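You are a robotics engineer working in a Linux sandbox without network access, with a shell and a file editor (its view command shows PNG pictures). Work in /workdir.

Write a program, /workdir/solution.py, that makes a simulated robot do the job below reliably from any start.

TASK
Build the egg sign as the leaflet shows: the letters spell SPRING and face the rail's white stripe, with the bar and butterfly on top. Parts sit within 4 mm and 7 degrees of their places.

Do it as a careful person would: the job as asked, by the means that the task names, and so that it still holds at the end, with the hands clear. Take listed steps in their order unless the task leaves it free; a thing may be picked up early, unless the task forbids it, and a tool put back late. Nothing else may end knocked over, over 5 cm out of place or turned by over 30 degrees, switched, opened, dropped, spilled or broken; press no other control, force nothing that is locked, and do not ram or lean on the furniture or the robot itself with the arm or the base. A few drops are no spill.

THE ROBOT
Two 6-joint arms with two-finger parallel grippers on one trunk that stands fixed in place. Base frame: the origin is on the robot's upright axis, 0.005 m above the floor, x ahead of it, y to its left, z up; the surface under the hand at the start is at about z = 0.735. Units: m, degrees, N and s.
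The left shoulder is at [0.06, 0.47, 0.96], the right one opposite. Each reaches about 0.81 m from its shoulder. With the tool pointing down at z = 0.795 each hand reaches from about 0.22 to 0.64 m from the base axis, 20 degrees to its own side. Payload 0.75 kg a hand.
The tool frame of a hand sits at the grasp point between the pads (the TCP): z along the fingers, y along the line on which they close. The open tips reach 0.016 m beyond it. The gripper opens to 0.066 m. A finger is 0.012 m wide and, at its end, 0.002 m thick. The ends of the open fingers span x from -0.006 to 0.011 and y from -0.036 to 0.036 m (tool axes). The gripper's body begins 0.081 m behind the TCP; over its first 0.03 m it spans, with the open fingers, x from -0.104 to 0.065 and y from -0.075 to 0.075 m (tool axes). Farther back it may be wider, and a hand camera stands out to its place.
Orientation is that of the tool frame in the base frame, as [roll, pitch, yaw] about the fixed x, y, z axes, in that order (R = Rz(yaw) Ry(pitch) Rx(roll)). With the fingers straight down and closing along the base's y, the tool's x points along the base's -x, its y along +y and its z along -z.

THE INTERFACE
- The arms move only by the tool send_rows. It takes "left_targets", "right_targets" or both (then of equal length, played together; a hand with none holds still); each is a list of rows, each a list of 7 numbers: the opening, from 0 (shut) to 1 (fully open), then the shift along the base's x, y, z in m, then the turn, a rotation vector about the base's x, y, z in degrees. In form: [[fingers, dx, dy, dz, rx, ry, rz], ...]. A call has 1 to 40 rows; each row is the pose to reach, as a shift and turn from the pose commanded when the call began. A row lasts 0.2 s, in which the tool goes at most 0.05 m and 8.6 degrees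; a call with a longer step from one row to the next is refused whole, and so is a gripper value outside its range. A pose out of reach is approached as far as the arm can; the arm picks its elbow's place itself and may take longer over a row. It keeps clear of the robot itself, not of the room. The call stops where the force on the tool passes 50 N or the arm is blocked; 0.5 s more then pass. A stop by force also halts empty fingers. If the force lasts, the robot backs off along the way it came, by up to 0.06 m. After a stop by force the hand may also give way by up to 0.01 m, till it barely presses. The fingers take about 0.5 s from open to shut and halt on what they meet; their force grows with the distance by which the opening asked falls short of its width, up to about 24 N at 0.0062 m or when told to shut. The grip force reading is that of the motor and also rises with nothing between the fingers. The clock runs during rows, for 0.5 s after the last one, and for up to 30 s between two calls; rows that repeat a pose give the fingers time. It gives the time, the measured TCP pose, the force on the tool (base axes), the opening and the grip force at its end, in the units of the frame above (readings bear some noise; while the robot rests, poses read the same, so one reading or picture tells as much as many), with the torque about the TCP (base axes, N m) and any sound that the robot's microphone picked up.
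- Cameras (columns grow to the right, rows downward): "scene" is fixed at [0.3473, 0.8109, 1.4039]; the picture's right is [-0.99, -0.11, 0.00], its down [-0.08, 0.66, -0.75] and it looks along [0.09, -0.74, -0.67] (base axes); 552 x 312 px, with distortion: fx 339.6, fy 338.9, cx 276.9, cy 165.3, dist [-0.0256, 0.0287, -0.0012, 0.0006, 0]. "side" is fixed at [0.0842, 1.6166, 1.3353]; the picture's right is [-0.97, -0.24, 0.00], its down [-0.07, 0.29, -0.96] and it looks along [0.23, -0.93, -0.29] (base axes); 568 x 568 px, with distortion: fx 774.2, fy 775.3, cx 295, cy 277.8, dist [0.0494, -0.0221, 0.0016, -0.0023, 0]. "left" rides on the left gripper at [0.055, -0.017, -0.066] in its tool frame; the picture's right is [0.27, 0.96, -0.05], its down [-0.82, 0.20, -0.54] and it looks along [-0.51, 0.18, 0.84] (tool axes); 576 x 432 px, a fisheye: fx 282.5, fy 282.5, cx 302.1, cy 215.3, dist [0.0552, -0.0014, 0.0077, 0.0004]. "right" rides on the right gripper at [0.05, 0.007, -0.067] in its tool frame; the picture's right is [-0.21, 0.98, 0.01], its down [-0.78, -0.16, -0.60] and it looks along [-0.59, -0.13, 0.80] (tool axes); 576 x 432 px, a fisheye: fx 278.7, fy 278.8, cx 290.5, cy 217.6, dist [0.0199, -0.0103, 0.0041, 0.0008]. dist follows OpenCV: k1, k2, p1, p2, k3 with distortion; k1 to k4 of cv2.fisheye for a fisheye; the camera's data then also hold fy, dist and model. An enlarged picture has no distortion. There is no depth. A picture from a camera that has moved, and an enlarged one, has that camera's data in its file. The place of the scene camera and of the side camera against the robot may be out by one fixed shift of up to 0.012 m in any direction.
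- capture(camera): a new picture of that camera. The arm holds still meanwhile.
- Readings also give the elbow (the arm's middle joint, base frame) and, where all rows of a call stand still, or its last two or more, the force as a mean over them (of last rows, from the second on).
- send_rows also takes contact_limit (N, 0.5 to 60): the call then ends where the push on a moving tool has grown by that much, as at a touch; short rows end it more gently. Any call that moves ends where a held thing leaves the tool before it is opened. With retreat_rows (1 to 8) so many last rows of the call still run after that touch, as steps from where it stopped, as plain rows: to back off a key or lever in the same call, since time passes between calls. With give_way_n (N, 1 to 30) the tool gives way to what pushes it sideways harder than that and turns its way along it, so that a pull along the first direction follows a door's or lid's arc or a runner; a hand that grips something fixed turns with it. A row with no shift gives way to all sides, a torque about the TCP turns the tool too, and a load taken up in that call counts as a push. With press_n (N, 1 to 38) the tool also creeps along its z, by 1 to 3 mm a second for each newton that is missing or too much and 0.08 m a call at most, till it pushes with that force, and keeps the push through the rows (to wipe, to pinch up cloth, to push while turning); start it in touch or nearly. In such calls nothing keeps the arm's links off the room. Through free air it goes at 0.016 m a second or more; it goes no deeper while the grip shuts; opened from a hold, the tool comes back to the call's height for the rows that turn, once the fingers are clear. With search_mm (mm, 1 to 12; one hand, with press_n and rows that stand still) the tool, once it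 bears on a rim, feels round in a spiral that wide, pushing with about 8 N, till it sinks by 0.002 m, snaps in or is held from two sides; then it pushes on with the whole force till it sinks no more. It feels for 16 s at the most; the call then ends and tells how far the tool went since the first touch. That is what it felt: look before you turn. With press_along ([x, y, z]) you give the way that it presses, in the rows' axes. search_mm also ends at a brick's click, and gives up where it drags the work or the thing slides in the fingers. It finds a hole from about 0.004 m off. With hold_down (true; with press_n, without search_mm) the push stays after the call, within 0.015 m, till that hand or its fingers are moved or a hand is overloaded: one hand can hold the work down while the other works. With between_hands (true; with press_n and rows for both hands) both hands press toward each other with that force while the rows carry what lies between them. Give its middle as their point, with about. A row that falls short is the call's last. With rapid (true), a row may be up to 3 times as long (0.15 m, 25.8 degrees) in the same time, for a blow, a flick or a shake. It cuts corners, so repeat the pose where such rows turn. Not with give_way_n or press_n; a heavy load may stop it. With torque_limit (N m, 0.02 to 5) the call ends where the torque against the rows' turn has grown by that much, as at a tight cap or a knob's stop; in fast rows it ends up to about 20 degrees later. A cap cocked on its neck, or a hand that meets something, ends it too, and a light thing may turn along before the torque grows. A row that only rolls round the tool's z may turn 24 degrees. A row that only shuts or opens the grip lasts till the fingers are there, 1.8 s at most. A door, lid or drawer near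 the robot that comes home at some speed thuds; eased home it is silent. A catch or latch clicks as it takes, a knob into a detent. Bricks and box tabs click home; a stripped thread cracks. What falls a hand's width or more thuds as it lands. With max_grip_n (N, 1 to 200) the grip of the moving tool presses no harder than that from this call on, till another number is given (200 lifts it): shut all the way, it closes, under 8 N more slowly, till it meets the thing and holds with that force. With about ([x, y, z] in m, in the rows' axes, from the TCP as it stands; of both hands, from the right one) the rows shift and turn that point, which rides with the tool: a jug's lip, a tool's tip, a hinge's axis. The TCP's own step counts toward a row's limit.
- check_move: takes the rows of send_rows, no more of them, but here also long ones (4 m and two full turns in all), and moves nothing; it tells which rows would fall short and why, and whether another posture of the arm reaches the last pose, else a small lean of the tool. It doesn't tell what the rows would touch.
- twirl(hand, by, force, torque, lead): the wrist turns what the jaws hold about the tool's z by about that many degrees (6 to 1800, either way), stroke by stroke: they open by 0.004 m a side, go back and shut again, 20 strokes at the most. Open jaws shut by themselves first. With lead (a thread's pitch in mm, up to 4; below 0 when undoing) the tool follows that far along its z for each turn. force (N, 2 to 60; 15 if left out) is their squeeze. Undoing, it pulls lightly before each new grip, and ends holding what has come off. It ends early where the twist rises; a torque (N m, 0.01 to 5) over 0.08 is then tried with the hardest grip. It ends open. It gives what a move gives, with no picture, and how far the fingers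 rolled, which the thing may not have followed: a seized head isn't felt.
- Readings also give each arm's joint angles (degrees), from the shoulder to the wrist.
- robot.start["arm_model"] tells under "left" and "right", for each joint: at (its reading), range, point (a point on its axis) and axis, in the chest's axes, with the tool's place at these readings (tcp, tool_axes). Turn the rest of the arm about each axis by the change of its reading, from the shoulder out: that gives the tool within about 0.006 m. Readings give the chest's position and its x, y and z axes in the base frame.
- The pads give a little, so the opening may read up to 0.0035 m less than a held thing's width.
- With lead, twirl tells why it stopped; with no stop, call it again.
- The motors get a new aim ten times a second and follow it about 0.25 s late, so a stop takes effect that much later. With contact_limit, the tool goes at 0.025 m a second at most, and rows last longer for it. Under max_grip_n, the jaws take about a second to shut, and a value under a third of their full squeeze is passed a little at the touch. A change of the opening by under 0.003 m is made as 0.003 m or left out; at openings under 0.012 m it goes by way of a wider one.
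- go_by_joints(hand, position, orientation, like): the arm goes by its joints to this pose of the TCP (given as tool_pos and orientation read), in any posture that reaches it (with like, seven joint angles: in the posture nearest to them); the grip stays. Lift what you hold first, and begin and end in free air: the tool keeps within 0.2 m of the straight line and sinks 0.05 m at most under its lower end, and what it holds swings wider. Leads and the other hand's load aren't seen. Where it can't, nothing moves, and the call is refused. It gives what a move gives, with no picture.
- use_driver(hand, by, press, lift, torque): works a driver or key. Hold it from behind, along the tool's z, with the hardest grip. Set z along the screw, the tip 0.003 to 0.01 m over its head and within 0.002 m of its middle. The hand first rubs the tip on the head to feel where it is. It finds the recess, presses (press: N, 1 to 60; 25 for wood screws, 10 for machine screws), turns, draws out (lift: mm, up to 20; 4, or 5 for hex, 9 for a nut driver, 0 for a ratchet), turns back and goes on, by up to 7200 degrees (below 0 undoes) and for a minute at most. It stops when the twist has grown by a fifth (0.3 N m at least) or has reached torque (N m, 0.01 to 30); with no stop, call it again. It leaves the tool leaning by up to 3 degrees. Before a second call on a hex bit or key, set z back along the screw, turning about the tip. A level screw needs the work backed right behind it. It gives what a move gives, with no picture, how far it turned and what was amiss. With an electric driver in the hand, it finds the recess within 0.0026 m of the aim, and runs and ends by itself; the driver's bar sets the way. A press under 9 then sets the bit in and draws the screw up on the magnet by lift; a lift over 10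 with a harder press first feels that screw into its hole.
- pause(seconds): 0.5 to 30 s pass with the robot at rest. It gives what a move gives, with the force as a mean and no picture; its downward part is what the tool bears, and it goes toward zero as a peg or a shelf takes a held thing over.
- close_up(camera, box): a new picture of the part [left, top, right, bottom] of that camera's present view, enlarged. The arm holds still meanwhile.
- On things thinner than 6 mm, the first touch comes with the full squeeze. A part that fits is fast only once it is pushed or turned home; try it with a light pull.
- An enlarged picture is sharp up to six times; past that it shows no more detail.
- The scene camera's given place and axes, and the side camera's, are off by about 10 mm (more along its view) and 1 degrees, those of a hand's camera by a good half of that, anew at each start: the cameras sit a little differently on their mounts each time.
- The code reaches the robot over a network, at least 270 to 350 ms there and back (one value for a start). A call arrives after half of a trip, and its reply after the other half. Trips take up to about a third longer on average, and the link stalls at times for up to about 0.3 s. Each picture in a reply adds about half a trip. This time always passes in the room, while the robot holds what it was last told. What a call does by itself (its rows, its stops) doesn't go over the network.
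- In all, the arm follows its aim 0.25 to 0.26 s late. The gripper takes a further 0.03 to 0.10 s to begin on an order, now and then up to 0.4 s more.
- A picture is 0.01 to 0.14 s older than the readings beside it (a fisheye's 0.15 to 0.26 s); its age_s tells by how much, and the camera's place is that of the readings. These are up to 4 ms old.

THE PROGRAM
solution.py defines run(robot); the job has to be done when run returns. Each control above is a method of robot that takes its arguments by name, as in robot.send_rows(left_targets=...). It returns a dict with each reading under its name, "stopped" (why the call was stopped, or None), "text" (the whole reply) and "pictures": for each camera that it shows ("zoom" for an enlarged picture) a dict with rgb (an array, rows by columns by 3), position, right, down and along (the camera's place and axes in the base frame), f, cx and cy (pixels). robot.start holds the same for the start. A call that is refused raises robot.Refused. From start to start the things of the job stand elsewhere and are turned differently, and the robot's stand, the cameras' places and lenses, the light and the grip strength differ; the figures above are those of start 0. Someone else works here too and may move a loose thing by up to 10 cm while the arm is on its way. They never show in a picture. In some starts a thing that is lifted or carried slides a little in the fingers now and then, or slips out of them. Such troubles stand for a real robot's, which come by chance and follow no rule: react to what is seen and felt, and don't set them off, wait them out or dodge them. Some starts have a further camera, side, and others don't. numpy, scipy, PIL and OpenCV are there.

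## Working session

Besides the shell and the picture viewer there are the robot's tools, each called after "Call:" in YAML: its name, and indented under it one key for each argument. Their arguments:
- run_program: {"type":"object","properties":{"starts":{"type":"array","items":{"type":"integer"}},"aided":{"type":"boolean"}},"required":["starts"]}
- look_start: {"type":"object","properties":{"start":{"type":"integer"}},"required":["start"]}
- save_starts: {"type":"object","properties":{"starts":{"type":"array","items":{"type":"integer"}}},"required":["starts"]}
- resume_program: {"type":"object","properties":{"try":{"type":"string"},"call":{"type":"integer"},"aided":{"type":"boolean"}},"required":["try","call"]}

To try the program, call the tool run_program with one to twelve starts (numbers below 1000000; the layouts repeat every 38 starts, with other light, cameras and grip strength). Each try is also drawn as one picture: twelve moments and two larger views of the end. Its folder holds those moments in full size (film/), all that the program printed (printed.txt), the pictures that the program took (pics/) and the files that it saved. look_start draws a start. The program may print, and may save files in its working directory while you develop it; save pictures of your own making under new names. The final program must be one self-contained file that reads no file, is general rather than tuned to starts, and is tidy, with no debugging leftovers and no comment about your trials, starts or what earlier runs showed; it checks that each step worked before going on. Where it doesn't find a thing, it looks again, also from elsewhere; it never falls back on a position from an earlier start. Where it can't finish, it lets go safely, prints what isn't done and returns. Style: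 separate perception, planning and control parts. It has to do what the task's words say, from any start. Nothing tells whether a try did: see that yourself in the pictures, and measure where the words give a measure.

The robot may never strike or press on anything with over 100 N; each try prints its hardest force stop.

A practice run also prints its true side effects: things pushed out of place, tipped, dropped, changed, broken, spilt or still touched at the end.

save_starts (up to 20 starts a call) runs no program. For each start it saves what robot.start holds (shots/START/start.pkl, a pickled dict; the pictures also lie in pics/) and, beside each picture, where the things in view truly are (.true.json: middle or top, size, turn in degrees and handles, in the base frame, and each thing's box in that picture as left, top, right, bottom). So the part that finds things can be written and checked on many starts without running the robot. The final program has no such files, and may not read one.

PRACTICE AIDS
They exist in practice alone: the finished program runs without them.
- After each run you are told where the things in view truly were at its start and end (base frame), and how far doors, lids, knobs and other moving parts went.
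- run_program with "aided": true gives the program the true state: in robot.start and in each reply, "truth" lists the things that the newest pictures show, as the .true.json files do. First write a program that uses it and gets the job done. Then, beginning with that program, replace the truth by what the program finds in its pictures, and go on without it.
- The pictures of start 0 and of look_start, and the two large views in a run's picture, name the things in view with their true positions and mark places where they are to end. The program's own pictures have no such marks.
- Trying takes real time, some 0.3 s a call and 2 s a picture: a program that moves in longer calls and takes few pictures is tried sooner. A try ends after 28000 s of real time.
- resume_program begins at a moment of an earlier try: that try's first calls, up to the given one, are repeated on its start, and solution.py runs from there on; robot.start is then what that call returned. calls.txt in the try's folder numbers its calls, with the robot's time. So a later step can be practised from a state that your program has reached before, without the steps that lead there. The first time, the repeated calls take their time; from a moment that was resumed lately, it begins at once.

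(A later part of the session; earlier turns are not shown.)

```bash
cd /workdir && wc -l src/*.py dev/*.py && cat src/a_head.py src/b_shapes.py
```

```text
   130 src/a_head.py
   322 src/b_shapes.py
   293 src/c_control.py
   354 src/d_fit.py
   241 src/e_see.py
   164 src/f_room.py
   187 src/g_plan.py
    68 src/h_task.py
   129 dev/bundle.py
    40 dev/ds.py
    30 dev/dv.py
     9 dev/ed.py
    14 dev/mont.py
    41 dev/rec.py
    22 dev/t1.py
    29 dev/t2.py
    17 dev/t3.py
    12 dev/t4.py
    10 dev/t5.py
    18 dev/t6.py
    15 dev/t7.py
    18 dev/t8.py
    15 dev/tab.py
    25 dev/top.py
    20 dev/tw.py
     3 dev/v1.py
    10 dev/v2.py
     6 dev/v3.py
     7 dev/v4.py
    10 dev/v5.py
    16 dev/v6.py
    13 dev/v7.py
    69 dev/xl.py
  2357 total
"""Builds the egg sign: six letter eggs and two spindles in the rail, then the bar and the butterfly.

The file has five parts:
  geometry    poses and the shapes of the kit and of the hand
  control     the arms: kinematics, friction compensation, moves
  perception  fits the shapes to the edges in the pictures, which also calibrates the arms
  planning    grasps, viewpoints and where to slide the work so that it can be reached
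  task        the steps of the leaflet, each one checked by looking
Lengths are in metres and angles in radians.
"""
import functools
import itertools

import cv2
import numpy as np
from scipy import ndimage
from scipy.optimize import linear_sum_assignment
from scipy.spatial import ConvexHull
from scipy.spatial.distance import cdist
from scipy.spatial.transform import Rotation

MM = 0.001
DEG = np.pi / 180
X, Y, Z = np.eye(3)


class Trouble(Exception):
    """A step did not work."""


# ====================================================================== geometry: poses

def pose(rotation=None, position=(0, 0, 0)):
    result = np.eye(4)
    if rotation is not None:
        result[:3, :3] = rotation
    result[:3, 3] = position
    return result


def shift(x=0.0, y=0.0, z=0.0):
    return pose(None, (x, y, z))


def turn(vector):
    return pose(cv2.Rodrigues(np.array(vector, float))[0])


def flat_pose(x, y, yaw, z=0.0):
    return shift(x, y, z) @ turn(Z * yaw)


def from_twist(twist):
    return pose(cv2.Rodrigues(np.array(twist[3:], float))[0], twist[:3])


def inverse(T):
    return np.linalg.inv(T)


def carry(T, points):
    return np.asarray(points, float) @ T[:3, :3].T + T[:3, 3]


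def rotation_vector(R):
    return Rotation.from_matrix(R[..., :3, :3]).as_rotvec()


def difference(goal, now):
    """The shift and the turn, in the outer axes, that lead from one pose to the other."""
    return np.r_[goal[:3, 3] - now[:3, 3], rotation_vector(goal[:3, :3] @ now[:3, :3].T)]


def moved(T, step):
    return pose(turn(step[3:])[:3, :3] @ T[:3, :3], T[:3, 3] + step[:3])


def between(start, end, fraction):
    return moved(start, difference(end, start) * fraction)


def yaw_of(T):
    return np.arctan2(T[1, 0], T[0, 0])


def wrap(angle):
    return (angle + np.pi) % (2 * np.pi) - np.pi


def norm(vectors):
    return np.linalg.norm(vectors, axis=-1)


def unit(vectors):
    vectors = np.asarray(vectors, float)
    return vectors / np.maximum(norm(vectors), 1e-12)[..., None]


class Numbers:
    """An array that perception may adjust."""

    def __init__(self, values):
        self.state = np.array(values, float)

    def step_from(self, state, step):
        self.state = state + step


class Frame:
    """A pose that perception may adjust. Its state is relative to the parent on which it rides."""

    def __init__(self, state=None, parent=None):
        self.state = np.eye(4) if state is None else state
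        self.parent = parent

    @property
    def pose(self):
        return self.state if self.parent is None else self.parent.pose @ self.state

    @property
    def position(self):
        return self.pose[:3, 3]

    def put(self, T, parent=None):
        self.parent = parent
        self.state = T if parent is None else inverse(parent.pose) @ T

    def step_from(self, state, step):
        self.state = state @ from_twist(step)


# ====================================================================== geometry: shapes
# The kit is drawn in millimetres at its nominal size; its true scale is measured at each start.
# An upright part has its origin in the middle of the shoulder on which it stands. The rail's
# stripe and an egg's letter lie toward -y.

WORD = 'SPRING'
RAIL_SIZE = np.array([340.0, 75.0, 26.0])
SLOT_XS = (np.arange(6) - 2.5) * 47.0
SLOT_SIZE = (17.2, 8.2)
HOLE_X = 156.0
HOLE_RADIUS = 4.5
STRIPE = (0.0, -31.0, 320.0, 4.2)
BAR_SIZE = np.array([336.0, 24.0, 14.0])
BAR_SLOT_SIZE = (11.0, 8.0)
SPINDLE_HEIGHT = 88.0
PEG = 20.0
PLATE = 8.0
LETTER_BOARD_SIZE = (220.0, 270.0)
RIDGE_YS = (-70.0, 50.0)
RIDGE_SIZE = (210.0, 30.0, 25.0)
EGG_SEATS = [(x, y, RIDGE_SIZE[2]) for y in RIDGE_YS for x in (-74.0, 0.0, 74.0)]
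SPINDLE_BOARD_SIZE = (140.0, 350.0)
SPINDLE_SEATS = [(35.0, -110.0, 31.0), (35.0, -20.0, 31.0)]
BUTTERFLY_SEAT = (35.0, 80.0, 31.0)


def rectangle(x, y, length, width):
    return np.array([(-1, -1), (1, -1), (1, 1), (-1, 1)]) * (length / 2, width / 2) + (x, y)


def ellipse(x, y, a, b=None, slant=0.0, corners=20):
    t = np.arange(corners) * 2 * np.pi / corners
    points = np.c_[a * np.cos(t), (b or a) * np.sin(t)]
    return points @ turn(Z * slant)[:2, :2].T + (x, y)


def level(outline, z):
    return np.insert(outline, 2, z, axis=1)


def upright(outline, y):
    return np.insert(outline, 1, y, axis=1)


def prism(outline, bottom, top):
    return np.r_[level(outline, bottom), level(outline, top)]


def slab(outline, thickness):
    return np.r_[upright(outline, -thickness / 2), upright(outline, thickness / 2)]


def box(xs, ys, zs):
    return np.array(list(itertools.product(xs, ys, zs)), float)


def tab(length, width, depth, chamfer=1.5):
    return np.r_[prism(rectangle(0, 0, length, width), chamfer - depth, 0),
                 level(rectangle(0, 0, length - 2 * chamfer, width - 2 * chamfer), -depth)]


class Shape:
    """Convex pieces, balls and marks, which together tell what edges a camera sees."""

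    def __init__(self):
        self.pieces = []
        self.balls = []
        self.lines = []
        self._table = None

    def add_piece(self, corners, paint, foot=True):
        """Without a paint the piece only hides things; without a foot its lowest edges are left out."""
        corners = np.asarray(corners, float)
        hull = ConvexHull(corners)
        middle = (corners.min(0) + corners.max(0)) / 2
        self.pieces.append((np.unique(hull.equations.round(5), axis=0), middle,
                            norm(corners - middle).max(), corners[hull.vertices]))
        if paint is None:
            return
        for face, neighbours in enumerate(hull.neighbors):
            for opposite, other in enumerate(neighbours):
                first, second = hull.equations[[face, other], :3]
                a, b = corners[np.delete(hull.simplices[face], opposite)]
                at_foot = max(a[2], b[2]) < corners[:, 2].min() + 1e-6
                if other < face or first @ second > 0.99999 or (at_foot and not foot):
                    continue
                self.lines.append((a, b, first, second, unit(first + second), False, 0, paint))

    def add_ball(self, centre, radius, paint):
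        self.balls.append((np.array(centre, float), radius, paint))

    def add_mark(self, outline, normal, ground, shade):
        """A hole (shade -1) or a light patch (shade +1) in a face whose paint is `ground`."""
        for a, b in zip(outline, np.roll(outline, -1, axis=0)):
            inward = unit(outline.mean(0) - (a + b) / 2)
            self.lines.append((a, b, normal, normal, inward, True, shade, ground))

    @property
    def paint(self):
        return self.lines[0][-1]

    def corners(self):
        return np.vstack([piece[3] for piece in self.pieces])

    def core(self):
        """Points well inside the shape, at which its paint shows."""
        low, high = self.corners.min(0), self.corners.max(0)
        points = np.random.default_rng(0).uniform(np.r_[low[:2], max(low[2], 0)], high, (4000, 3))
        return points[self.clearance(points) < -3][:60]

    def edges(self, eye, spacing):
        """Points on the edges that face the eye: place, direction, side away from the paint, shade, paint."""
        if self._table is None:
            self._table = [np.array(column) for column in zip(*self.lines)]
        a, b, first, second, away, marked, shade, paint = self._table
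        sight = unit(eye - (a + b) / 2)
        facing = np.c_[(sight * first).sum(1), (sight * second).sum(1)]
        shown = (facing.prod(1) < 0) | (marked & (facing.min(1) > 0.15))
        angle = norm(unit(a - eye) - unit(b - eye))
        counts = np.diff(np.floor(np.r_[0, np.cumsum(shown * angle / spacing)] + 0.5)).astype(int)
        counts = np.where(counts > 12, 12 + (counts - 12) // 3, counts)
        line = np.repeat(np.arange(len(a)), counts)
        along = (np.arange(len(line)) - (np.cumsum(counts) - counts)[line] + 1) / (counts[line] + 1)
        found = [(a[line] + (b - a)[line] * along[:, None], unit(b - a)[line], away[line], shade[line], paint[line])]
        for centre, radius, ball_paint in self.balls:
            distance = max(norm(eye - centre), 1.01 * radius)
            axis = unit(eye - centre)
            count = int(np.clip(2 * np.pi * radius / distance / spacing, 8, 40))
            t = np.arange(count)[:, None] * 2 * np.pi / count
            across = unit(np.cross(axis, Z + 0.01 * X))
            out = np.cos(t) * across + np.sin(t) * np.cross(axis, across)
            rim = centre + axis * radius ** 2 / distance + out * radius * np.sqrt(1 - (radius / distance) ** 2)
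            found.append((rim, np.cross(axis, out), out, np.zeros(count, int), np.full(count, ball_paint)))
        return [np.concatenate(column) for column in zip(*found)]

    def hides(self, eye, points, margin):
        """Which points lie behind or in the shape, grown by the margin."""
        rays = points - eye
        lengths = np.maximum((rays ** 2).sum(1), 1e-12)

        def passes(centre, radius):
            nearest = np.clip(rays @ (centre - eye) / lengths, 0, 1)
            return norm(eye + rays * nearest[:, None] - centre) < radius + margin

        hidden = np.zeros(len(points), bool)
        for centre, radius, _ in self.balls:
            hidden |= passes(centre, radius)
        for planes, middle, radius, _ in self.pieces:
            near = np.flatnonzero(passes(middle, radius) & ~hidden)
            if len(near):
                slope = rays[near] @ planes[:, :3].T
                slope[np.abs(slope) < 1e-12] = 1e-12
                meets = (margin - planes[:, 3] - planes[:, :3] @ eye) / slope
                enter = np.where(slope < 0, meets, 0).max(1)
                leave = np.where(slope > 0, meets, 1).min(1)
                hidden[near] = np.maximum(enter, 0) < np.minimum(leave, 1)
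        return hidden

    def clearance(self, points):
        """About how far each point lies outside the shape."""
        gaps = [(points @ planes[:, :3].T + planes[:, 3]).max(-1) for planes, *_ in self.pieces]
        gaps += [norm(points - centre) - radius for centre, radius, _ in self.balls]
        return np.min(gaps, axis=0)


def rail_shape():
    shape = Shape()
    top = RAIL_SIZE[2]
    shape.add_piece(prism(rectangle(0, 0, *RAIL_SIZE[:2]), 0, top), 'brown', foot=False)
    for x in SLOT_XS:
        shape.add_mark(level(rectangle(x, 0, *SLOT_SIZE), top), Z, 'brown', -1)
    for x in (-HOLE_X, HOLE_X):
        shape.add_mark(level(ellipse(x, 0, HOLE_RADIUS), top), Z, 'brown', -1)
    shape.add_mark(level(rectangle(*STRIPE), top + 0.7), Z, 'brown', 1)
    return shape


def bar_shape():
    shape = Shape()
    half = BAR_SIZE[2] / 2
    shape.add_piece(prism(rectangle(0, 0, *BAR_SIZE[:2]), -half, half), 'brown')
    for side, x in itertools.product((-1, 1), (-HOLE_X, HOLE_X)):
        shape.add_mark(level(ellipse(x, 0, HOLE_RADIUS), side * half), side * Z, 'brown', -1)
    shape.add_mark(level(rectangle(0, 0, *BAR_SLOT_SIZE), half), Z, 'brown', -1)
    return shape


def letter_board_shape():
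    shape = Shape()
    shape.add_piece(prism(rectangle(0, 0, *LETTER_BOARD_SIZE), 0, PLATE), 'pine')
    for y in RIDGE_YS:
        shape.add_piece(prism(rectangle(0, y, *RIDGE_SIZE[:2]), PLATE, RIDGE_SIZE[2]), None)
    return shape


def spindle_board_shape():
    shape = Shape()
    shape.add_piece(prism(rectangle(0, 0, *SPINDLE_BOARD_SIZE), 0, PLATE), 'pine')
    for (x, y, z), width in zip(SPINDLE_SEATS + [BUTTERFLY_SEAT], (40, 40, 34)):
        shape.add_piece(prism(rectangle(x, y, 40, width), PLATE, z), None)
    return shape


def egg_shape(paint):
    shape = Shape()
    first = np.arcsin(-25.5 / 29.7)
    t = np.linspace(first, np.pi - first, 33)
    shape.add_piece(slab(np.c_[21 * np.cos(t) * (1 - 0.165 * np.sin(t)), 25.5 + 29.7 * np.sin(t)], 8.3), paint)
    shape.add_piece(tab(16, 7, 14), 'pine')
    return shape


def spindle_shape():
    shape = Shape()
    top = SPINDLE_HEIGHT
    for bottom in (0, top - 14):
        shape.add_piece(prism(ellipse(0, 0, 8), bottom, bottom + 14), 'white')
    for bead in range(4):
        shape.add_ball((0, 0, top / 2 + (bead - 1.5) * 14.8), 8.4, 'white')
    peg, tip = ellipse(0, 0, 4.0, corners=16), ellipse(0, 0, 2.4, corners=16)
    shape.add_piece(np.r_[prism(peg, 2 - PEG, 0), level(tip, -PEG)], 'pine')
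    shape.add_piece(np.r_[prism(peg, top, top + PEG - 2), level(tip, top + PEG)], 'pine')
    return shape


def butterfly_shape():
    shape = Shape()
    for side in (-1, 1):
        shape.add_piece(slab(ellipse(side * 15, 31.3, 12, 17, -side * 33 * DEG, 28), 7.7), 'pink')
        shape.add_piece(slab(ellipse(side * 13, 12.5, 9), 7.7), 'pink')
        for face in (-1, 1):
            shape.add_mark(upright(ellipse(side * 17, 34, 4.6, 6.5), face * 3.9), face * Y, 'pink', 0)
    shape.add_piece(slab(rectangle(0, 18, 14, 36), 8), None)
    shape.add_piece(tab(10, 7, 10), 'pine')
    return shape


# The hand is drawn in its tool frame. A finger's sections are (z, least x, most x, inner y, outer y).
FINGER_END = [(16.0, -1.3, 8.7, 0.0, 1.6), (-15.0, -12.4, 14.8, 3.0, 15.5)]
FINGER_ROOT = [(-15.0, -12.4, 14.8, 3.0, 15.5), (-42.0, -26.0, 29.0, 5.0, 29.0), (-56.0, -29.0, 31.0, 5.0, 32.0),
               (-81.0, -24.0, 24.0, 5.0, 30.0)]


def finger_shape(side):
    shape = Shape()
    for sections, paint in ((FINGER_END, 'black'), (FINGER_ROOT, None)):
        corners = [box((x0, x1), (side * y0, side * y1), [z]) for z, x0, x1, y0, y1 in sections]
        shape.add_piece(np.vstack(corners), paint, foot=False)
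    return shape


def palm_shape():
    shape = Shape()
    shape.add_piece(box((-30, 30), (-75, 75), (-125, -81)), None)
    shape.add_piece(box((-104, 65), (-25, 25), (-150, -81)), None)
    shape.add_piece(prism(ellipse(0, 0, 48, corners=8), -245, -120), None)
    return shape


def link_shape():
    shape = Shape()
    shape.add_piece(prism(ellipse(0, 0, 50, corners=8), -40, 320), None)
    return shape


def camera_shape():
    shape = Shape()
    shape.add_piece(box((-11, 11), (-11, 11), (-24, -2)), None)
    return shape


TRUE_SIZE = Numbers([1.0])


class Body(Frame):
    def __init__(self, name, shape, scale=TRUE_SIZE, state=None, parent=None):
        super().__init__(state, parent)
        self.name, self.shape, self.scale = name, shape, scale
        self.paints = {}

    @property
    def carrier(self):
        """The body in whose seat this one stands."""
        return self.parent.body if isinstance(self.parent, Seat) else None

    def rides_on(self, body):
        return self is body or (self.carrier is not None and self.carrier.rides_on(body))

    @property
    def mm(self):
        """The length of one millimetre of the drawing."""
        return self.scale.state[0] * MM

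    @property
    def drawing(self):
        """Carries points of the drawing into the base frame."""
        return self.pose * [self.mm, self.mm, self.mm, 1]

    def point(self, x=0.0, y=0.0, z=0.0):
        return carry(self.drawing, (x, y, z))

    @property
    def corners(self):
        return carry(self.drawing, self.shape.corners)

    def clearance(self, points):
        return self.shape.clearance(carry(inverse(self.drawing), points)) * self.mm


class Seat:
    """A place on a body at which a part can stand."""

    def __init__(self, body, place):
        self.body, self.place = body, np.array(place, float)

    @property
    def pose(self):
        return self.body.pose @ shift(*(self.place * self.body.mm))
```

```bash
cd /workdir && cat src/c_control.py
```

```text
# ====================================================================== control

def about_y(angle):
    c, s, o = np.cos(angle), np.sin(angle), np.zeros_like(angle)
    return np.stack([c, o, s, o, o + 1, o, -s, o, c], -1).reshape(*np.shape(angle), 3, 3)


def about_z(angle):
    c, s, o = np.cos(angle), np.sin(angle), np.zeros_like(angle)
    return np.stack([c, -s, o, s, c, o, o, o, o + 1], -1).reshape(*np.shape(angle), 3, 3)


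def poses(rotations, positions):
    result = np.zeros(np.broadcast_shapes(rotations.shape[:-2], np.shape(positions)[:-1]) + (4, 4))
    result[..., :3, :3], result[..., :3, 3], result[..., 3, 3] = rotations, positions, 1
    return result


class Kinematics:
    """An arm with a ball wrist. Its angles: swing, shoulder, elbow, forearm roll, wrist bend, tool roll.
    All methods take whole arrays of angles or poses."""

    def __init__(self, model, chest):
        used = [0, 1, 3, 4, 5, 6]
        points = carry(chest, np.array(model['point'])[used])
        tool = chest @ pose(Rotation.from_matrix(np.transpose(model['tool_axes'])).as_matrix(), model['tcp'])
        self.shoulder = points[1]
        self.upper, self.fore = norm(points[2] - points[1]), norm(points[4] - points[2])
        self.hand = norm(tool[:3, 3] - points[4])
        angles = self.solve(tool)[0]
        signs = np.sign((self.axes(angles) * (np.array(model['axis'])[used] @ chest[:3, :3].T)).sum(1))
        travel = (np.array(model['range'])[used] - np.array(model['at'])[used, None]) * DEG
        self.low, self.high = np.sort(angles[:, None] + signs[:, None] * travel, axis=1).T
        self.low[4] = 8 * DEG

    def axes(self, q):
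        swing = about_z(q[0])
        forearm = swing @ about_y(q[1] + q[2]) @ about_z(q[3])
        return np.array([Z, swing[:, 1], swing[:, 1], forearm[:, 2], forearm[:, 1], (forearm @ about_y(q[4]))[:, 2]])

    def links(self, q):
        """The elbow's place, the wrist's place and the tool's pose."""
        swing = about_z(q[..., 0])
        forearm = swing @ about_y(q[..., 1] + q[..., 2])
        elbow = self.shoulder + self.upper * (swing @ about_y(q[..., 1]))[..., 2]
        wrist = elbow + self.fore * forearm[..., 2]
        tool = forearm @ about_z(q[..., 3]) @ about_y(q[..., 4]) @ about_z(q[..., 5])
        return elbow, wrist, poses(tool, wrist + self.hand * tool[..., 2])

    def tool(self, q):
        return self.links(q)[2]

    def wrist_offset(self, tool):
        return tool[..., :3, 3] - self.hand * tool[..., :3, 2] - self.shoulder

    def solve(self, tool):
        """The angles, and by how much the arm could still stretch."""
        wrist = self.wrist_offset(tool)
        span = norm(wrist)
        elbow = np.arccos(np.clip((span ** 2 - self.upper ** 2 - self.fore ** 2) / (2 * self.upper * self.fore), -1, 1))
        shoulder = (np.arctan2(norm(wrist[..., :2]), wrist[..., 2])
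                    - np.arctan2(self.fore * np.sin(elbow), self.upper + self.fore * np.cos(elbow)))
        swing = np.arctan2(wrist[..., 1], wrist[..., 0])
        rest = np.swapaxes(about_z(swing) @ about_y(shoulder + elbow), -1, -2) @ tool[..., :3, :3]
        angles = [swing, shoulder, elbow, np.arctan2(rest[..., 1, 2], rest[..., 0, 2]),
                  np.arccos(np.clip(rest[..., 2, 2], -1, 1)), np.arctan2(rest[..., 2, 1], -rest[..., 2, 0])]
        return np.stack(angles, -1), self.upper + self.fore - span


def tool_down(heading, lean=0.0, roll=0.0):
    """The camera looks toward the heading; with a lean the fingers point that way too."""
    return turn(Z * heading) @ turn(X * roll) @ turn(Y * (np.pi - lean))


FULL_OPENING = 66 * MM
FINGERS = {side: finger_shape(side) for side in (-1, 1)}
PALM = palm_shape()
CAMERA = camera_shape()
LINK = link_shape()


def camera_pose(picture):
    axes = np.array([picture['right'], picture['down'], picture['along']], float).T
    return pose(Rotation.from_matrix(axes).as_matrix(), picture['position'])


class Stance(Frame):
    """Where the tool truly is at one reading of the joints; its state takes up the reading's noise."""

    def __init__(self, arm):
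        super().__init__()
        self.arm, self.angles, self.opening = arm, arm.angles, arm.opening
        self.load = arm.load(self.angles)
        self.camera = Rider(arm.mount, self)
        self.fingers = [Body('finger', shape, state=shift(y=side * self.opening / 2), parent=self)
                        for side, shape in FINGERS.items()]
        self.bodies = self.fingers + [Body('palm', PALM, parent=self), Body('camera', CAMERA, parent=self.camera)]
        swing, shoulder, elbow = self.angles[:3]
        for origin, slope in ((arm.kinematics.shoulder, shoulder), (arm.kinematics.links(self.angles)[0], shoulder + elbow)):
            self.bodies.append(Body('link', LINK, state=pose(about_z(swing) @ about_y(slope), origin)))
        self._errors = None

    @property
    def pose(self):
        errors = self.arm.errors.state
        if errors is not self._errors:
            self._errors = errors
            self._tool = self.arm.kinematics.tool(self.angles + errors[:6] + errors[6:] * self.load)
        return self._tool @ self.state


class Rider(Frame):
    """A shared frame, such as a camera's mount, riding on one stance."""

    def __init__(self, frame, parent):
        super().__init__(None, parent)
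        self.frame = frame

    @property
    def pose(self):
        return self.parent.pose @ self.frame.state


class Arm:
    """Moves one arm. Goals are true poses: `errors` holds each joint's offset and sag against its reading,
    which perception estimates. Each joint sticks within a band round its command; the band's two ends are
    learnt from the moves and added to the commands."""

    STICKING = np.array([0.35, 0.75, 0.25, 0.2, 0.15, 0.3]) * DEG
    SCATTER = np.array([0.07, 0.12, 0.10, 0.12, 0.15, 0.13]) * DEG

    def __init__(self, robot, side):
        start = robot.start
        self.robot, self.side = robot, side
        self.sign = 1 if side == 'left' else -1
        chest = pose(np.transpose(start['chest axes']), start['chest position'])
        self.kinematics = Kinematics(start['arm_model'][side], chest)
        self.errors = Numbers(np.zeros(12))
        self.mount = Frame(inverse(self.read_pose(start)) @ camera_pose(start['pictures'][side]))
        self.tool = Frame()
        self.angles = self.opening = None
        self.take_reading(start)
        self.command = self.angles
        self.fingers = min(self.opening / FULL_OPENING, 1.0)
        self.lag = np.array([self.STICKING, -self.STICKING])
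        self.heading = np.zeros(6)
        self.other = None
        self.held = None

    # ---- readings

    def read_pose(self, reply):
        rotation = Rotation.from_euler('xyz', reply[self.side + '_orientation'], degrees=True)
        return pose(rotation.as_matrix(), reply[self.side + '_tool_pos'])

    def take_reading(self, reply):
        self.angles = self.kinematics.solve(self.read_pose(reply))[0]
        self.opening = reply[self.side + '_opening']
        self.tool.parent = Stance(self)

    @property
    def stance(self):
        return self.tool.parent

    def load(self, q):
        """The pull of gravity on each joint, as a share of its greatest."""
        elbow, wrist, tool = self.kinematics.links(q)
        origins = np.array([wrist, self.kinematics.shoulder, elbow, wrist, wrist, wrist])
        moments = -np.cross(self.kinematics.axes(q), wrist + 0.08 * tool[:3, 2] - origins)[:, 2]
        return moments / [1, 0.6, 0.38, 0.08, 0.08, 1]

    def true_angles(self):
        return self.angles + self.errors.state[:6] + self.errors.state[6:] * self.stance.load

    def as_read(self, true):
        read = true - self.errors.state[:6]
        return read - self.errors.state[6:] * self.load(read)

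    def spare_reach(self, tool):
        """How much farther the arm could stretch at these true poses; negative where they can't be had."""
        q, spare = self.kinematics.solve(tool)
        q = q - self.errors.state[:6]
        inside = ((q > self.kinematics.low + 3 * DEG) & (q < self.kinematics.high - 3 * DEG)).all(-1)
        return np.where(inside | (spare < 2 * MM), spare - 2 * MM, -1.0)

    # ---- rows

    def send(self, commands, fingers=None):
        """Plays joint commands, one to a row."""
        self.fingers = self.fingers if fingers is None else float(np.clip(fingers, 0, 1))
        commands = np.clip(commands, np.maximum(self.kinematics.low, [-9, -9, 6 * DEG, -9, -9, -9]),
                           self.kinematics.high - 0.5 * DEG)
        while len(commands):
            origin = self.kinematics.tool(self.command)
            steps = np.array([difference(T, origin) for T in self.kinematics.tool(commands[:40])])
            count = int(np.argmax(np.r_[norm(steps[:, 3:]) > 140 * DEG, True]))
            rows = np.c_[np.full(count, self.fingers), steps[:count, :3], steps[:count, 3:] / DEG]
            reply = self.robot.send_rows(**{self.side + '_targets': rows.tolist()})
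            self.command, commands = commands[count - 1], commands[count:]
            self.take_reading(reply)
            if reply['stopped'] or np.abs(self.command - self.angles).max() > 12 * DEG:
                self.command = self.angles
                raise Trouble('the %s arm was stopped: %s' % (self.side, reply['stopped'] or 'it fell short'))

    def follow(self, path, learn=0.0):
        """Leads the joints' readings along a path, with the sticking made up for."""
        commands, farthest = [], self.angles
        heading, lag = np.zeros(6), self.angles - self.command
        for q in path:
            turns = (np.abs(q - farthest) > 0.03 * DEG) & (np.sign(q - farthest) != heading)
            heading = np.where(turns, np.sign(q - farthest), heading)
            farthest = np.where((q - farthest) * heading > 0, q, farthest)
            lag = np.select([heading < 0, heading > 0], self.lag, lag)
            commands.append(q - lag)
        self.send(np.array(commands))
        surprise = learn * np.where(heading == 0, 0, self.angles - path[-1])
        self.lag += np.where([heading < 0, heading > 0], surprise, 0.8 * surprise)
        width = np.clip((self.lag[0] - self.lag[1]) / 2, 0.4 * self.STICKING, 1.7 * self.STICKING)
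        self.lag = self.lag.mean(0) + [width, -width]
        self.heading = np.where(heading == 0, self.heading, heading)

    def glide(self, waypoints, speed=1.0, learn=0.4):
        """Goes through waypoints, given as true joint angles, easing in and out."""
        points = np.array([self.angles] + [self.as_read(q) for q in waypoints])
        tools = self.kinematics.tool(points)
        steps = np.array([difference(b, a) for a, b in zip(tools, tools[1:])])
        work = np.max([norm(steps[:, :3]) / (0.035 * speed), norm(steps[:, 3:]) / (7 * DEG * min(2 * speed, 1)),
                       np.abs(np.diff(points, axis=0)).max(1) / (9 * DEG)], axis=0)
        work = np.r_[0, np.cumsum(work + 1e-6)]
        ramp = int(np.clip(2 + 1.5 * np.sqrt(work[-1]), 2, 5))
        count = int(np.ceil(work[-1])) + ramp
        pace = np.minimum(np.minimum(np.arange(1, count + 1) / 3, (np.arange(count, 0, -1) / (ramp + 1)) ** 1.5), 1)
        while pace.sum() < work[-1]:
            pace = np.insert(pace, pace.argmax(), 1)
        done = np.cumsum(pace) / pace.sum() * work[-1]
        self.follow(np.array([np.interp(done, work, column) for column in points.T]).T, learn)

    # ---- moves of the tool

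    def joint_path(self, tools):
        q, spare = self.kinematics.solve(np.array(tools))
        if spare.min() < 0 or np.abs(np.diff(np.r_[[self.true_angles()], q], axis=0)).max() > 60 * DEG:
            raise Trouble('the %s arm cannot reach there' % self.side)
        return q

    def move_straight(self, *goals, speed=0.3, learn=0.5):
        tools = [self.tool.pose]
        for goal in goals:
            start = tools[-1]
            step = difference(goal, start)
            count = int(max(norm(step[:3]) / (8 * MM), norm(step[3:]) / (4 * DEG))) + 1
            tools += [between(start, goal, k / count) for k in range(1, count + 1)]
        self.glide(self.joint_path(tools[1:]), speed, learn)

    def miss(self, goal, point):
        """How far a point of the tool frame and the tool's turn are from where the goal has them."""
        return np.r_[carry(goal, point) - carry(self.tool.pose, point), difference(goal, self.tool.pose)[3:]]

    def trim(self, goal, point, weights):
        """One small step toward the goal, by just those joints whose move gains more than their scatter costs."""
        q = self.true_angles()
        elbow, wrist, tool = self.kinematics.links(q)
        axes = self.kinematics.axes(q)
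        origins = np.array([self.kinematics.shoulder] * 2 + [elbow] + [wrist] * 3)
        effect = np.c_[np.cross(axes, carry(tool, point) - origins), axes].T * weights[:, None]
        miss = self.miss(goal, point) * weights
        options = []
        for used in itertools.product((0, 1), repeat=6):
            some = effect * used
            step = np.linalg.solve(some.T @ some + np.eye(6) / (4 * DEG) ** 2, some.T @ miss)
            scatter = self.SCATTER * np.where(np.sign(step) == self.heading, 0.7, 1.1)
            options.append((norm(miss - effect @ step) ** 2 + ((some * scatter) ** 2).sum(), step))
        step = min(options[1:], key=lambda option: option[0])[1]
        self.follow([self.angles + step * share for share in (0.3, 0.7, 0.93, 1)], learn=0.6)

    def settle(self, goal, point=(0, 0, 0), mm=(1, 1, 1.5), degrees=1.0, tries=6):
        """Trims until the point is within about these tolerances. Tells whether it is."""
        weights = 1 / np.r_[np.ones(3) * mm * MM, np.ones(3) * degrees * DEG]
        for _ in range(tries):
            if np.abs(self.miss(goal, point) * weights).max() < 1:
                return True
            self.trim(goal, point, weights)
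        return np.abs(self.miss(goal, point) * weights).max() < 1

    def relax(self):
        """Takes the push out of the arm where it stands."""
        rest = self.angles - np.clip(self.angles - self.command, *(0.7 * self.lag + 0.3 * self.lag[::-1])[::-1])
        self.send(np.linspace(self.command, rest, 3)[1:])

    def set_fingers(self, opening):
        self.send(np.array([self.command] * 3), opening / FULL_OPENING)
```

```bash
cd /workdir && cat src/d_fit.py
```

```text
# ====================================================================== perception: pictures and edges

# Each paint: log(red / green), log(blue / green), how far its hue may be off, and its least and most
# brightness against the table's. These are first guesses; each body's own paint is measured once it is found.
PAINTS = {
    'brown': (0.25, -0.26, 0.3, 0.10, 0.70),
    'pine': (0.17, -0.38, 0.3, 0.35, 1.15),
    'white': (0.03, -0.06, 0.5, 0.38, 1.60),
    'black': (0.05, -0.05, 0.9, 0.00, 0.42),
    'pink': (0.40, 0.06, 0.3, 0.28, 1.30),
    'yellow': (0.12, -0.74, 0.2, 0.28, 1.30),
    'blue': (-0.26, 0.19, 0.3, 0.28, 1.30),
    'green': (-0.24, -0.33, 0.3, 0.28, 1.30),
    'purple': (0.19, 0.31, 0.3, 0.28, 1.30),
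    'orange': (0.35, -0.43, 0.3, 0.28, 1.30),
}


def sample(image, pixels):
    flat = np.asarray(pixels, np.float32).reshape(-1, 2)
    width = 1024
    grid = np.resize(flat, (len(flat) // width + 1, width, 2))
    values = cv2.remap(image, grid, None, cv2.INTER_LINEAR, borderMode=cv2.BORDER_REPLICATE)
    return values.reshape(-1, *image.shape[2:])[:len(flat)].reshape(*np.shape(pixels)[:-1], *image.shape[2:])


def chroma(colours):
    logs = np.log(colours + 0.02)
    return np.stack([logs[..., 0] - logs[..., 1], logs[..., 2] - logs[..., 1]], -1)


def likeness(colours, paint):
    """From 0 to 1; `paint` is a row of PAINTS, or an array of rows."""
    paint = np.asarray(paint, np.float32)
    depth, hue, miss = norm(paint[..., :2]), unit(paint[..., :2]), chroma(colours) - paint[..., :2]
    off = (((miss * hue).sum(-1) / (0.06 + 0.35 * depth)) ** 2
           + ((miss[..., 0] * hue[..., 1] - miss[..., 1] * hue[..., 0]) / (0.05 + paint[..., 2] * depth)) ** 2)
    light = colours.mean(-1)
    beyond = np.maximum(np.maximum(paint[..., 3] / (light + 1e-3), light / paint[..., 4]) - 1, 0)
    return 1 / (1 + off ** 2 / 2 + (5 * beyond) ** 2)


def paint_of(body, name=None):
    name = name or body.shape.paint
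    return body.paints.get(name, PAINTS[name])


def table_colour(rgb):
    """The colour of the light, nearly grey surface that fills most of a wide picture."""
    colours = cv2.resize(rgb, None, fx=0.2, fy=0.2, interpolation=cv2.INTER_AREA).reshape(-1, 3).astype(float)
    least = colours.min(1)
    return np.median(colours[least >= np.percentile(least, 85)], axis=0)


class View:
    """A picture with its lens and the frame of its camera. Colours are given against the table's."""

    def __init__(self, picture, camera, covers, wide=None):
        rgb = np.ascontiguousarray(picture['rgb'])
        self.camera, self.covers = camera, covers
        self.size = np.array(rgb.shape[1::-1])
        self.focal = np.array([picture['f'], picture.get('fy', picture['f'])])
        self.centre = np.array([picture['cx'], picture['cy']])
        self.fisheye = picture.get('model') == 'fisheye'
        self.angles = np.linspace(0, 1.5 if self.fisheye else 1.1, 1500)
        k = picture.get('dist', np.zeros(5))
        if self.fisheye:
            self.radii = self.angles * np.polyval([k[3], k[2], k[1], k[0], 1], self.angles ** 2)
        else:
            self.radii = np.tan(self.angles) * np.polyval([k[1], k[0], 1], np.tan(self.angles) ** 2)
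        image = cv2.GaussianBlur(rgb.astype(np.float32), (0, 0), 0.7)
        self.image = image / np.float32(table_colour(rgb) if wide is None else self.exposure(image, wide))

    def exposure(self, image, wide):
        """What the table's colour would be in this enlarged picture, judged by the wide one."""
        pixels = np.stack(np.meshgrid(*(np.linspace(10, size - 10, 24) for size in self.size)), -1).reshape(-1, 2)
        known = sample(wide.image, wide.project(carry(self.camera.pose, self.rays(pixels))))
        light = known.mean(1) >= min(0.35, np.median(known.mean(1)))
        return np.median((sample(image, pixels)[light] + 1) / (known[light] + 0.005), axis=0)

    def project(self, points):
        local = carry(inverse(self.camera.pose), points)
        radius = np.interp(np.arctan2(norm(local[..., :2]), local[..., 2]), self.angles, self.radii)
        return unit(local[..., :2]) * radius[..., None] * self.focal + self.centre

    def rays(self, pixels):
        """In the camera's axes."""
        flat = (np.asarray(pixels) - self.centre) / self.focal
        angle = np.interp(norm(flat), self.radii, self.angles)[..., None]
        return np.concatenate([unit(flat) * np.sin(angle), np.cos(angle)], -1)

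    def contains(self, pixels, border=4):
        inside = ((pixels >= border) & (pixels < self.size - border)).all(-1)
        if self.fisheye:
            inside &= norm(pixels - self.size / 2) < 0.5 * self.size[0]
        return inside

    def sees(self, points, bodies, owner=None):
        """Which points are in the picture and hidden neither by these bodies nor by the hands."""
        seen = self.contains(self.project(points))
        for body in dict.fromkeys([*bodies, *self.covers]):
            back = inverse(body.drawing)
            margin = -0.1 if body is owner else 0.8
            seen[seen] = ~body.shape.hides(carry(back, self.camera.position), carry(back, points[seen]), margin)
        return seen


class Outline:
    """The edges of one body that one view should show, and where it does show them."""

    def __init__(self, view, body, others, spacing=5.0):
        self.view, self.body = view, body
        eye = carry(inverse(body.drawing), view.camera.position)
        edges = body.shape.edges(eye, spacing / view.focal[0])
        seen = view.sees(carry(body.drawing, edges[0]), [body, *others], body)
        self.points, self.tangents, self.away, self.shade, paints = (column[seen] for column in edges)
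        self.paints = np.array([paint_of(body, paint) for paint in paints], np.float32).reshape(-1, 5)
        distance = norm(self.points - eye).mean() if len(self) else np.inf
        self.blur = max(1.0, 0.25 * view.focal[0] / distance)
        self.project()

    def __len__(self):
        return len(self.points)

    def project(self):
        points = [self.points, self.points + self.tangents * 0.1, self.points + self.away * 0.1]
        self.pixels, ahead, aside = self.view.project(carry(self.body.drawing, points))
        self.along = unit(ahead - self.pixels)
        normals = self.along[:, ::-1] * (1, -1)
        self.normals = normals * np.sign((normals * (aside - self.pixels)).sum(1))[:, None]

    def strength(self, inner, outer, some=slice(None)):
        """How much pairs of colours, (..., edge point, 3), look like the two sides of these edges."""
        change = (outer - inner) / (0.15 + (outer + inner).mean(-1, keepdims=True) / 2)
        lighter = change.mean(-1)
        contrast = np.sqrt(lighter ** 2 + 2 * ((change - lighter[..., None]) ** 2).sum(-1))
        contrast = np.where(self.shade[some] == 0, contrast, np.maximum(lighter * self.shade[some], 0))
        goes_on = 0.7 * likeness(outer, self.paints[some]) * (self.shade[some] == 0)
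        return contrast ** 2 / (contrast ** 2 + 0.02) * likeness(inner, self.paints[some]) * (1 - goes_on)

    def note(self, pixels, along, weights):
        """Keeps where the edges were found, as the planes through them and the camera."""
        self.planes = unit(np.cross(self.view.rays(pixels - along), self.view.rays(pixels + along)))
        self.weights = weights

    def locate(self, reach):
        """Seeks the outline as a whole, shifted by up to `reach` pixels and turned a little."""
        step = max(1.5, reach / 15)
        steps = np.arange(-(reach // step), reach // step + 1) * step
        offsets = np.stack(np.meshgrid(steps, steps), -1).reshape(-1, 2)
        offsets = offsets[norm(offsets) <= reach]
        some = slice(None, None, len(self) // 90 + 1)
        middle = self.pixels.mean(0)
        most = 0.6 * reach / self.view.focal[0]
        count = int(most * norm(self.pixels - middle).mean() / step / 1.5 + 0.5)
        options = []
        for angle in np.arange(-count, count + 1) * most / (count + 0.5):
            rotation = turn(Z * angle)[:2, :2].T
            pixels = (self.pixels - middle) @ rotation + middle
            gap = max(2.0, 0.8 * step) * self.normals[some]
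            sides = [sample(self.view.image, pixels[some] + offsets[:, None] + side * gap) for side in (-1, 1)]
            score = self.strength(*sides, some).mean(1) * (1 - 0.2 * (norm(offsets) / reach) ** 2)
            options.append((score.max(), pixels + offsets[score.argmax()], self.along @ rotation))
        score, pixels, along = max(options, key=lambda option: option[0])
        self.note(pixels, along, np.full(len(self), score ** 2))

    def match(self, reach):
        """Seeks each edge point by itself, within `reach` pixels."""
        steps = np.arange(-int(reach) - 4, int(reach) + 5)
        lines = self.pixels + steps[:, None, None] * self.normals
        colours = sum(sample(self.view.image, lines + k * self.along) for k in (-1.2, 0, 1.2)) / 3
        slope = norm(colours[2:] - colours[:-2])
        before, here, after = slope[1:-3], slope[2:-2], slope[3:-1]
        strength = self.strength((colours[:-6] + colours[1:-5]) / 2, (colours[5:-1] + colours[6:]) / 2)
        strength = strength * ((here >= before) & (here > after))
        steep = np.sqrt(here / (here.max(0) + 1e-9))
        best = (strength * steep * np.exp(-0.7 * (steps[3:-3, None] / reach) ** 2)).argmax(0), np.arange(len(self))
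        fine = 0.5 * (after - before)[best] / np.maximum((2 * here - before - after)[best], 1e-9)
        self.offsets = steps[3:-3][best[0]] + np.clip(fine, -0.5, 0.5)
        weights = np.where(strength[best] > 0.1, strength[best], 0)
        self.note(self.pixels + self.offsets[:, None] * self.normals, self.along, weights)

    def agreement(self):
        """Which edge points the picture shows where they should be."""
        tolerance = 1.5 * self.blur
        self.project()
        self.match(tolerance + 1)
        return (self.weights > 0) & (np.abs(self.offsets) < tolerance)

    def relative_pose(self):
        return (inverse(self.view.camera.pose) @ self.body.drawing)[:3].ravel()

    def equations(self):
        """The matrix that turns the relative pose into the misses, in pixels."""
        distance = norm(carry(self.body.drawing, self.points) - self.view.camera.position)
        rows = self.planes[:, :, None] * np.c_[self.points, np.ones(len(self))][:, None, :]
        return rows.reshape(-1, 12) * (self.view.focal[0] / distance)[:, None]


class Belief:
    """All that perception estimates (calibration, scale, poses), with its joint covariance.
    Each fit to new pictures is one step of an iterated Kalman filter."""

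    def __init__(self):
        self.sizes = {}
        self.covariance = np.zeros((0, 0))

    def places(self):
        ends = np.cumsum(list(self.sizes.values()))
        return {unknown: np.arange(end - size, end) for (unknown, size), end in zip(self.sizes.items(), ends)}

    def drop(self, unknown):
        if unknown in self.sizes:
            place = self.places()[unknown]
            self.covariance = np.delete(np.delete(self.covariance, place, 0), place, 1)
            del self.sizes[unknown]

    def doubt(self, unknown, spread):
        """Adds to the uncertainty of something, or begins to estimate it."""
        if unknown not in self.sizes:
            self.sizes[unknown] = len(spread)
            self.covariance = np.pad(self.covariance, (0, len(spread)))
        more = np.zeros(len(self.covariance))
        more[self.places()[unknown]] = np.square(spread)
        self.covariance = self.covariance + np.diag(more)

    def renew(self, unknown, spread):
        self.drop(unknown)
        self.doubt(unknown, spread)

    def tie(self, body, camera, free):
        """Notes that a body's place was taken from a camera, and so is off by as much as the camera is."""
        seen = inverse(camera.pose) @ body.pose
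        follows = np.eye(len(self.covariance))
        places = self.places()
        for unknown, place in places.items():
            state = unknown.state
            for column, step in zip(place, 1e-5 * np.eye(len(place)) if unknown is not body else []):
                unknown.step_from(state, step)
                change = inverse(body.pose) @ camera.pose @ seen
                follows[places[body], column] = free * np.r_[change[:3, 3], change[[2, 0, 1], [1, 2, 0]]] / 1e-5
            unknown.state = state
        self.covariance = follows @ self.covariance @ follows.T

    def spread(self, unknown):
        return np.sqrt(np.maximum(self.covariance.diagonal()[self.places()[unknown]], 0))

    def snapshot(self):
        return {unknown: unknown.state for unknown in self.sizes}, dict(self.sizes), self.covariance

    def restore(self, snapshot):
        for unknown, state in snapshot[0].items():
            unknown.state = state
        self.sizes, self.covariance = dict(snapshot[1]), snapshot[2]

    def slopes(self, outlines):
        """How the outlines' relative poses change with each estimated number."""
        def relative_poses(unknown, step):
            state = unknown.state
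            unknown.step_from(state, step)
            result = np.array([outline.relative_pose() for outline in touched])
            unknown.state = state
            return result

        now = np.array([outline.relative_pose() for outline in outlines])
        slopes = np.zeros((len(outlines), 12, len(self.covariance)))
        for unknown, place in self.places().items():
            touched = outlines
            changed = np.flatnonzero(norm(relative_poses(unknown, np.full(len(place), 1e-3)) - now) > 1e-10)
            touched = [outlines[k] for k in changed]
            for column, step in zip(place, 1e-5 * np.eye(len(place)) if touched else []):
                slopes[changed, :, column] = (relative_poses(unknown, step) - now[changed]) / 1e-5
        return slopes


class Fit:
    """Moves a belief so that each body lies on its edges in its view."""

    def __init__(self, belief, pairs, others):
        self.belief, self.pairs, self.others = belief, pairs, others
        self.start = belief.snapshot()[0]
        variances, axes = np.linalg.eigh(belief.covariance)
        self.root = axes * np.sqrt(np.maximum(variances, 0))
        self.values = np.zeros(len(variances))
        self.normal = np.eye(len(variances))
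        self.outlines = {}

    def run(self):
        if not self.draw():
            return self
        reach = self.reaches()
        rough = {pair: max(2.0, min(reach[pair], 110) / 12) for pair, outline in self.outlines.items()
                 if reach[pair] > 7 and len(outline) >= 25}
        for pair in rough:
            self.outlines[pair].locate(min(reach[pair], 110))
        if rough:
            self.adjust(rough)
            self.adjust(rough)
            if not self.draw():
                return self
        reach = {pair: np.clip(pixels + 2 * rough.get(pair, 0), 4, 22) for pair, pixels in self.reaches().items()}
        for stage in range(6):
            if stage == 3 and not self.draw():
                break
            reach = {pair: max(2.5, reach.get(pair, 4) * (0.6 if stage else 1)) for pair in self.outlines}
            for pair, outline in self.outlines.items():
                outline.project()
                outline.match(reach[pair])
            self.adjust({pair: max(0.4 * pixels, self.outlines[pair].blur) for pair, pixels in reach.items()})
        self.belief.covariance = self.root @ np.linalg.solve(self.normal, self.root.T)
        return self

    def draw(self):
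        outlines = {pair: Outline(*pair, self.others) for pair in self.pairs}
        self.outlines = {pair: outline for pair, outline in outlines.items() if len(outline) > 3}
        if self.outlines:
            self.slopes = dict(zip(self.outlines, self.belief.slopes(list(self.outlines.values())) @ self.root))
        return bool(self.outlines)

    def reaches(self):
        """How many pixels from where it is expected each outline may lie."""
        root = np.linalg.cholesky(inverse(self.normal))
        result = {}
        for pair, outline in self.outlines.items():
            outline.note(outline.pixels, outline.along, None)
            result[pair] = 2.5 * np.percentile(norm(outline.equations() @ (self.slopes[pair] @ root)), 85)
        return result

    def adjust(self, tolerances):
        """One robust least-squares step toward the edges that were found."""
        outlines = [self.outlines[pair] for pair in tolerances]
        rows = [outline.equations() for outline in outlines]
        misses = [row @ outline.relative_pose() for row, outline in zip(rows, outlines)]
        step = np.zeros(len(self.values))
        for wider in (30, 8, 3, 1.5, 1, 1):
            self.normal, pull = np.eye(len(step)), self.values.copy()
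            for (pair, tolerance), outline, row, miss in zip(tolerances.items(), outlines, rows, misses):
                slope = self.slopes[pair]
                left = (miss + row @ (slope @ step)) / (wider * tolerance)
                weighted = row.T * (outline.weights / (1 + left ** 2) ** 2 / (1.5 * tolerance) ** 2)
                self.normal += slope.T @ (weighted @ row) @ slope
                pull += slope.T @ (weighted @ miss)
            step = -np.linalg.solve(self.normal, pull)
        self.values += step
        change = self.root @ self.values
        for unknown, place in self.belief.places().items():
            unknown.step_from(self.start[unknown], change[place])

    def agreement(self, bodies):
        """The share of these bodies' edge points that are where they should be, and how many were looked at."""
        hits = [outline.agreement() for outline in self.outlines.values() if outline.body in bodies]
        count = sum(map(len, hits))
        return sum(map(np.sum, hits)) / max(count, 1), count
```

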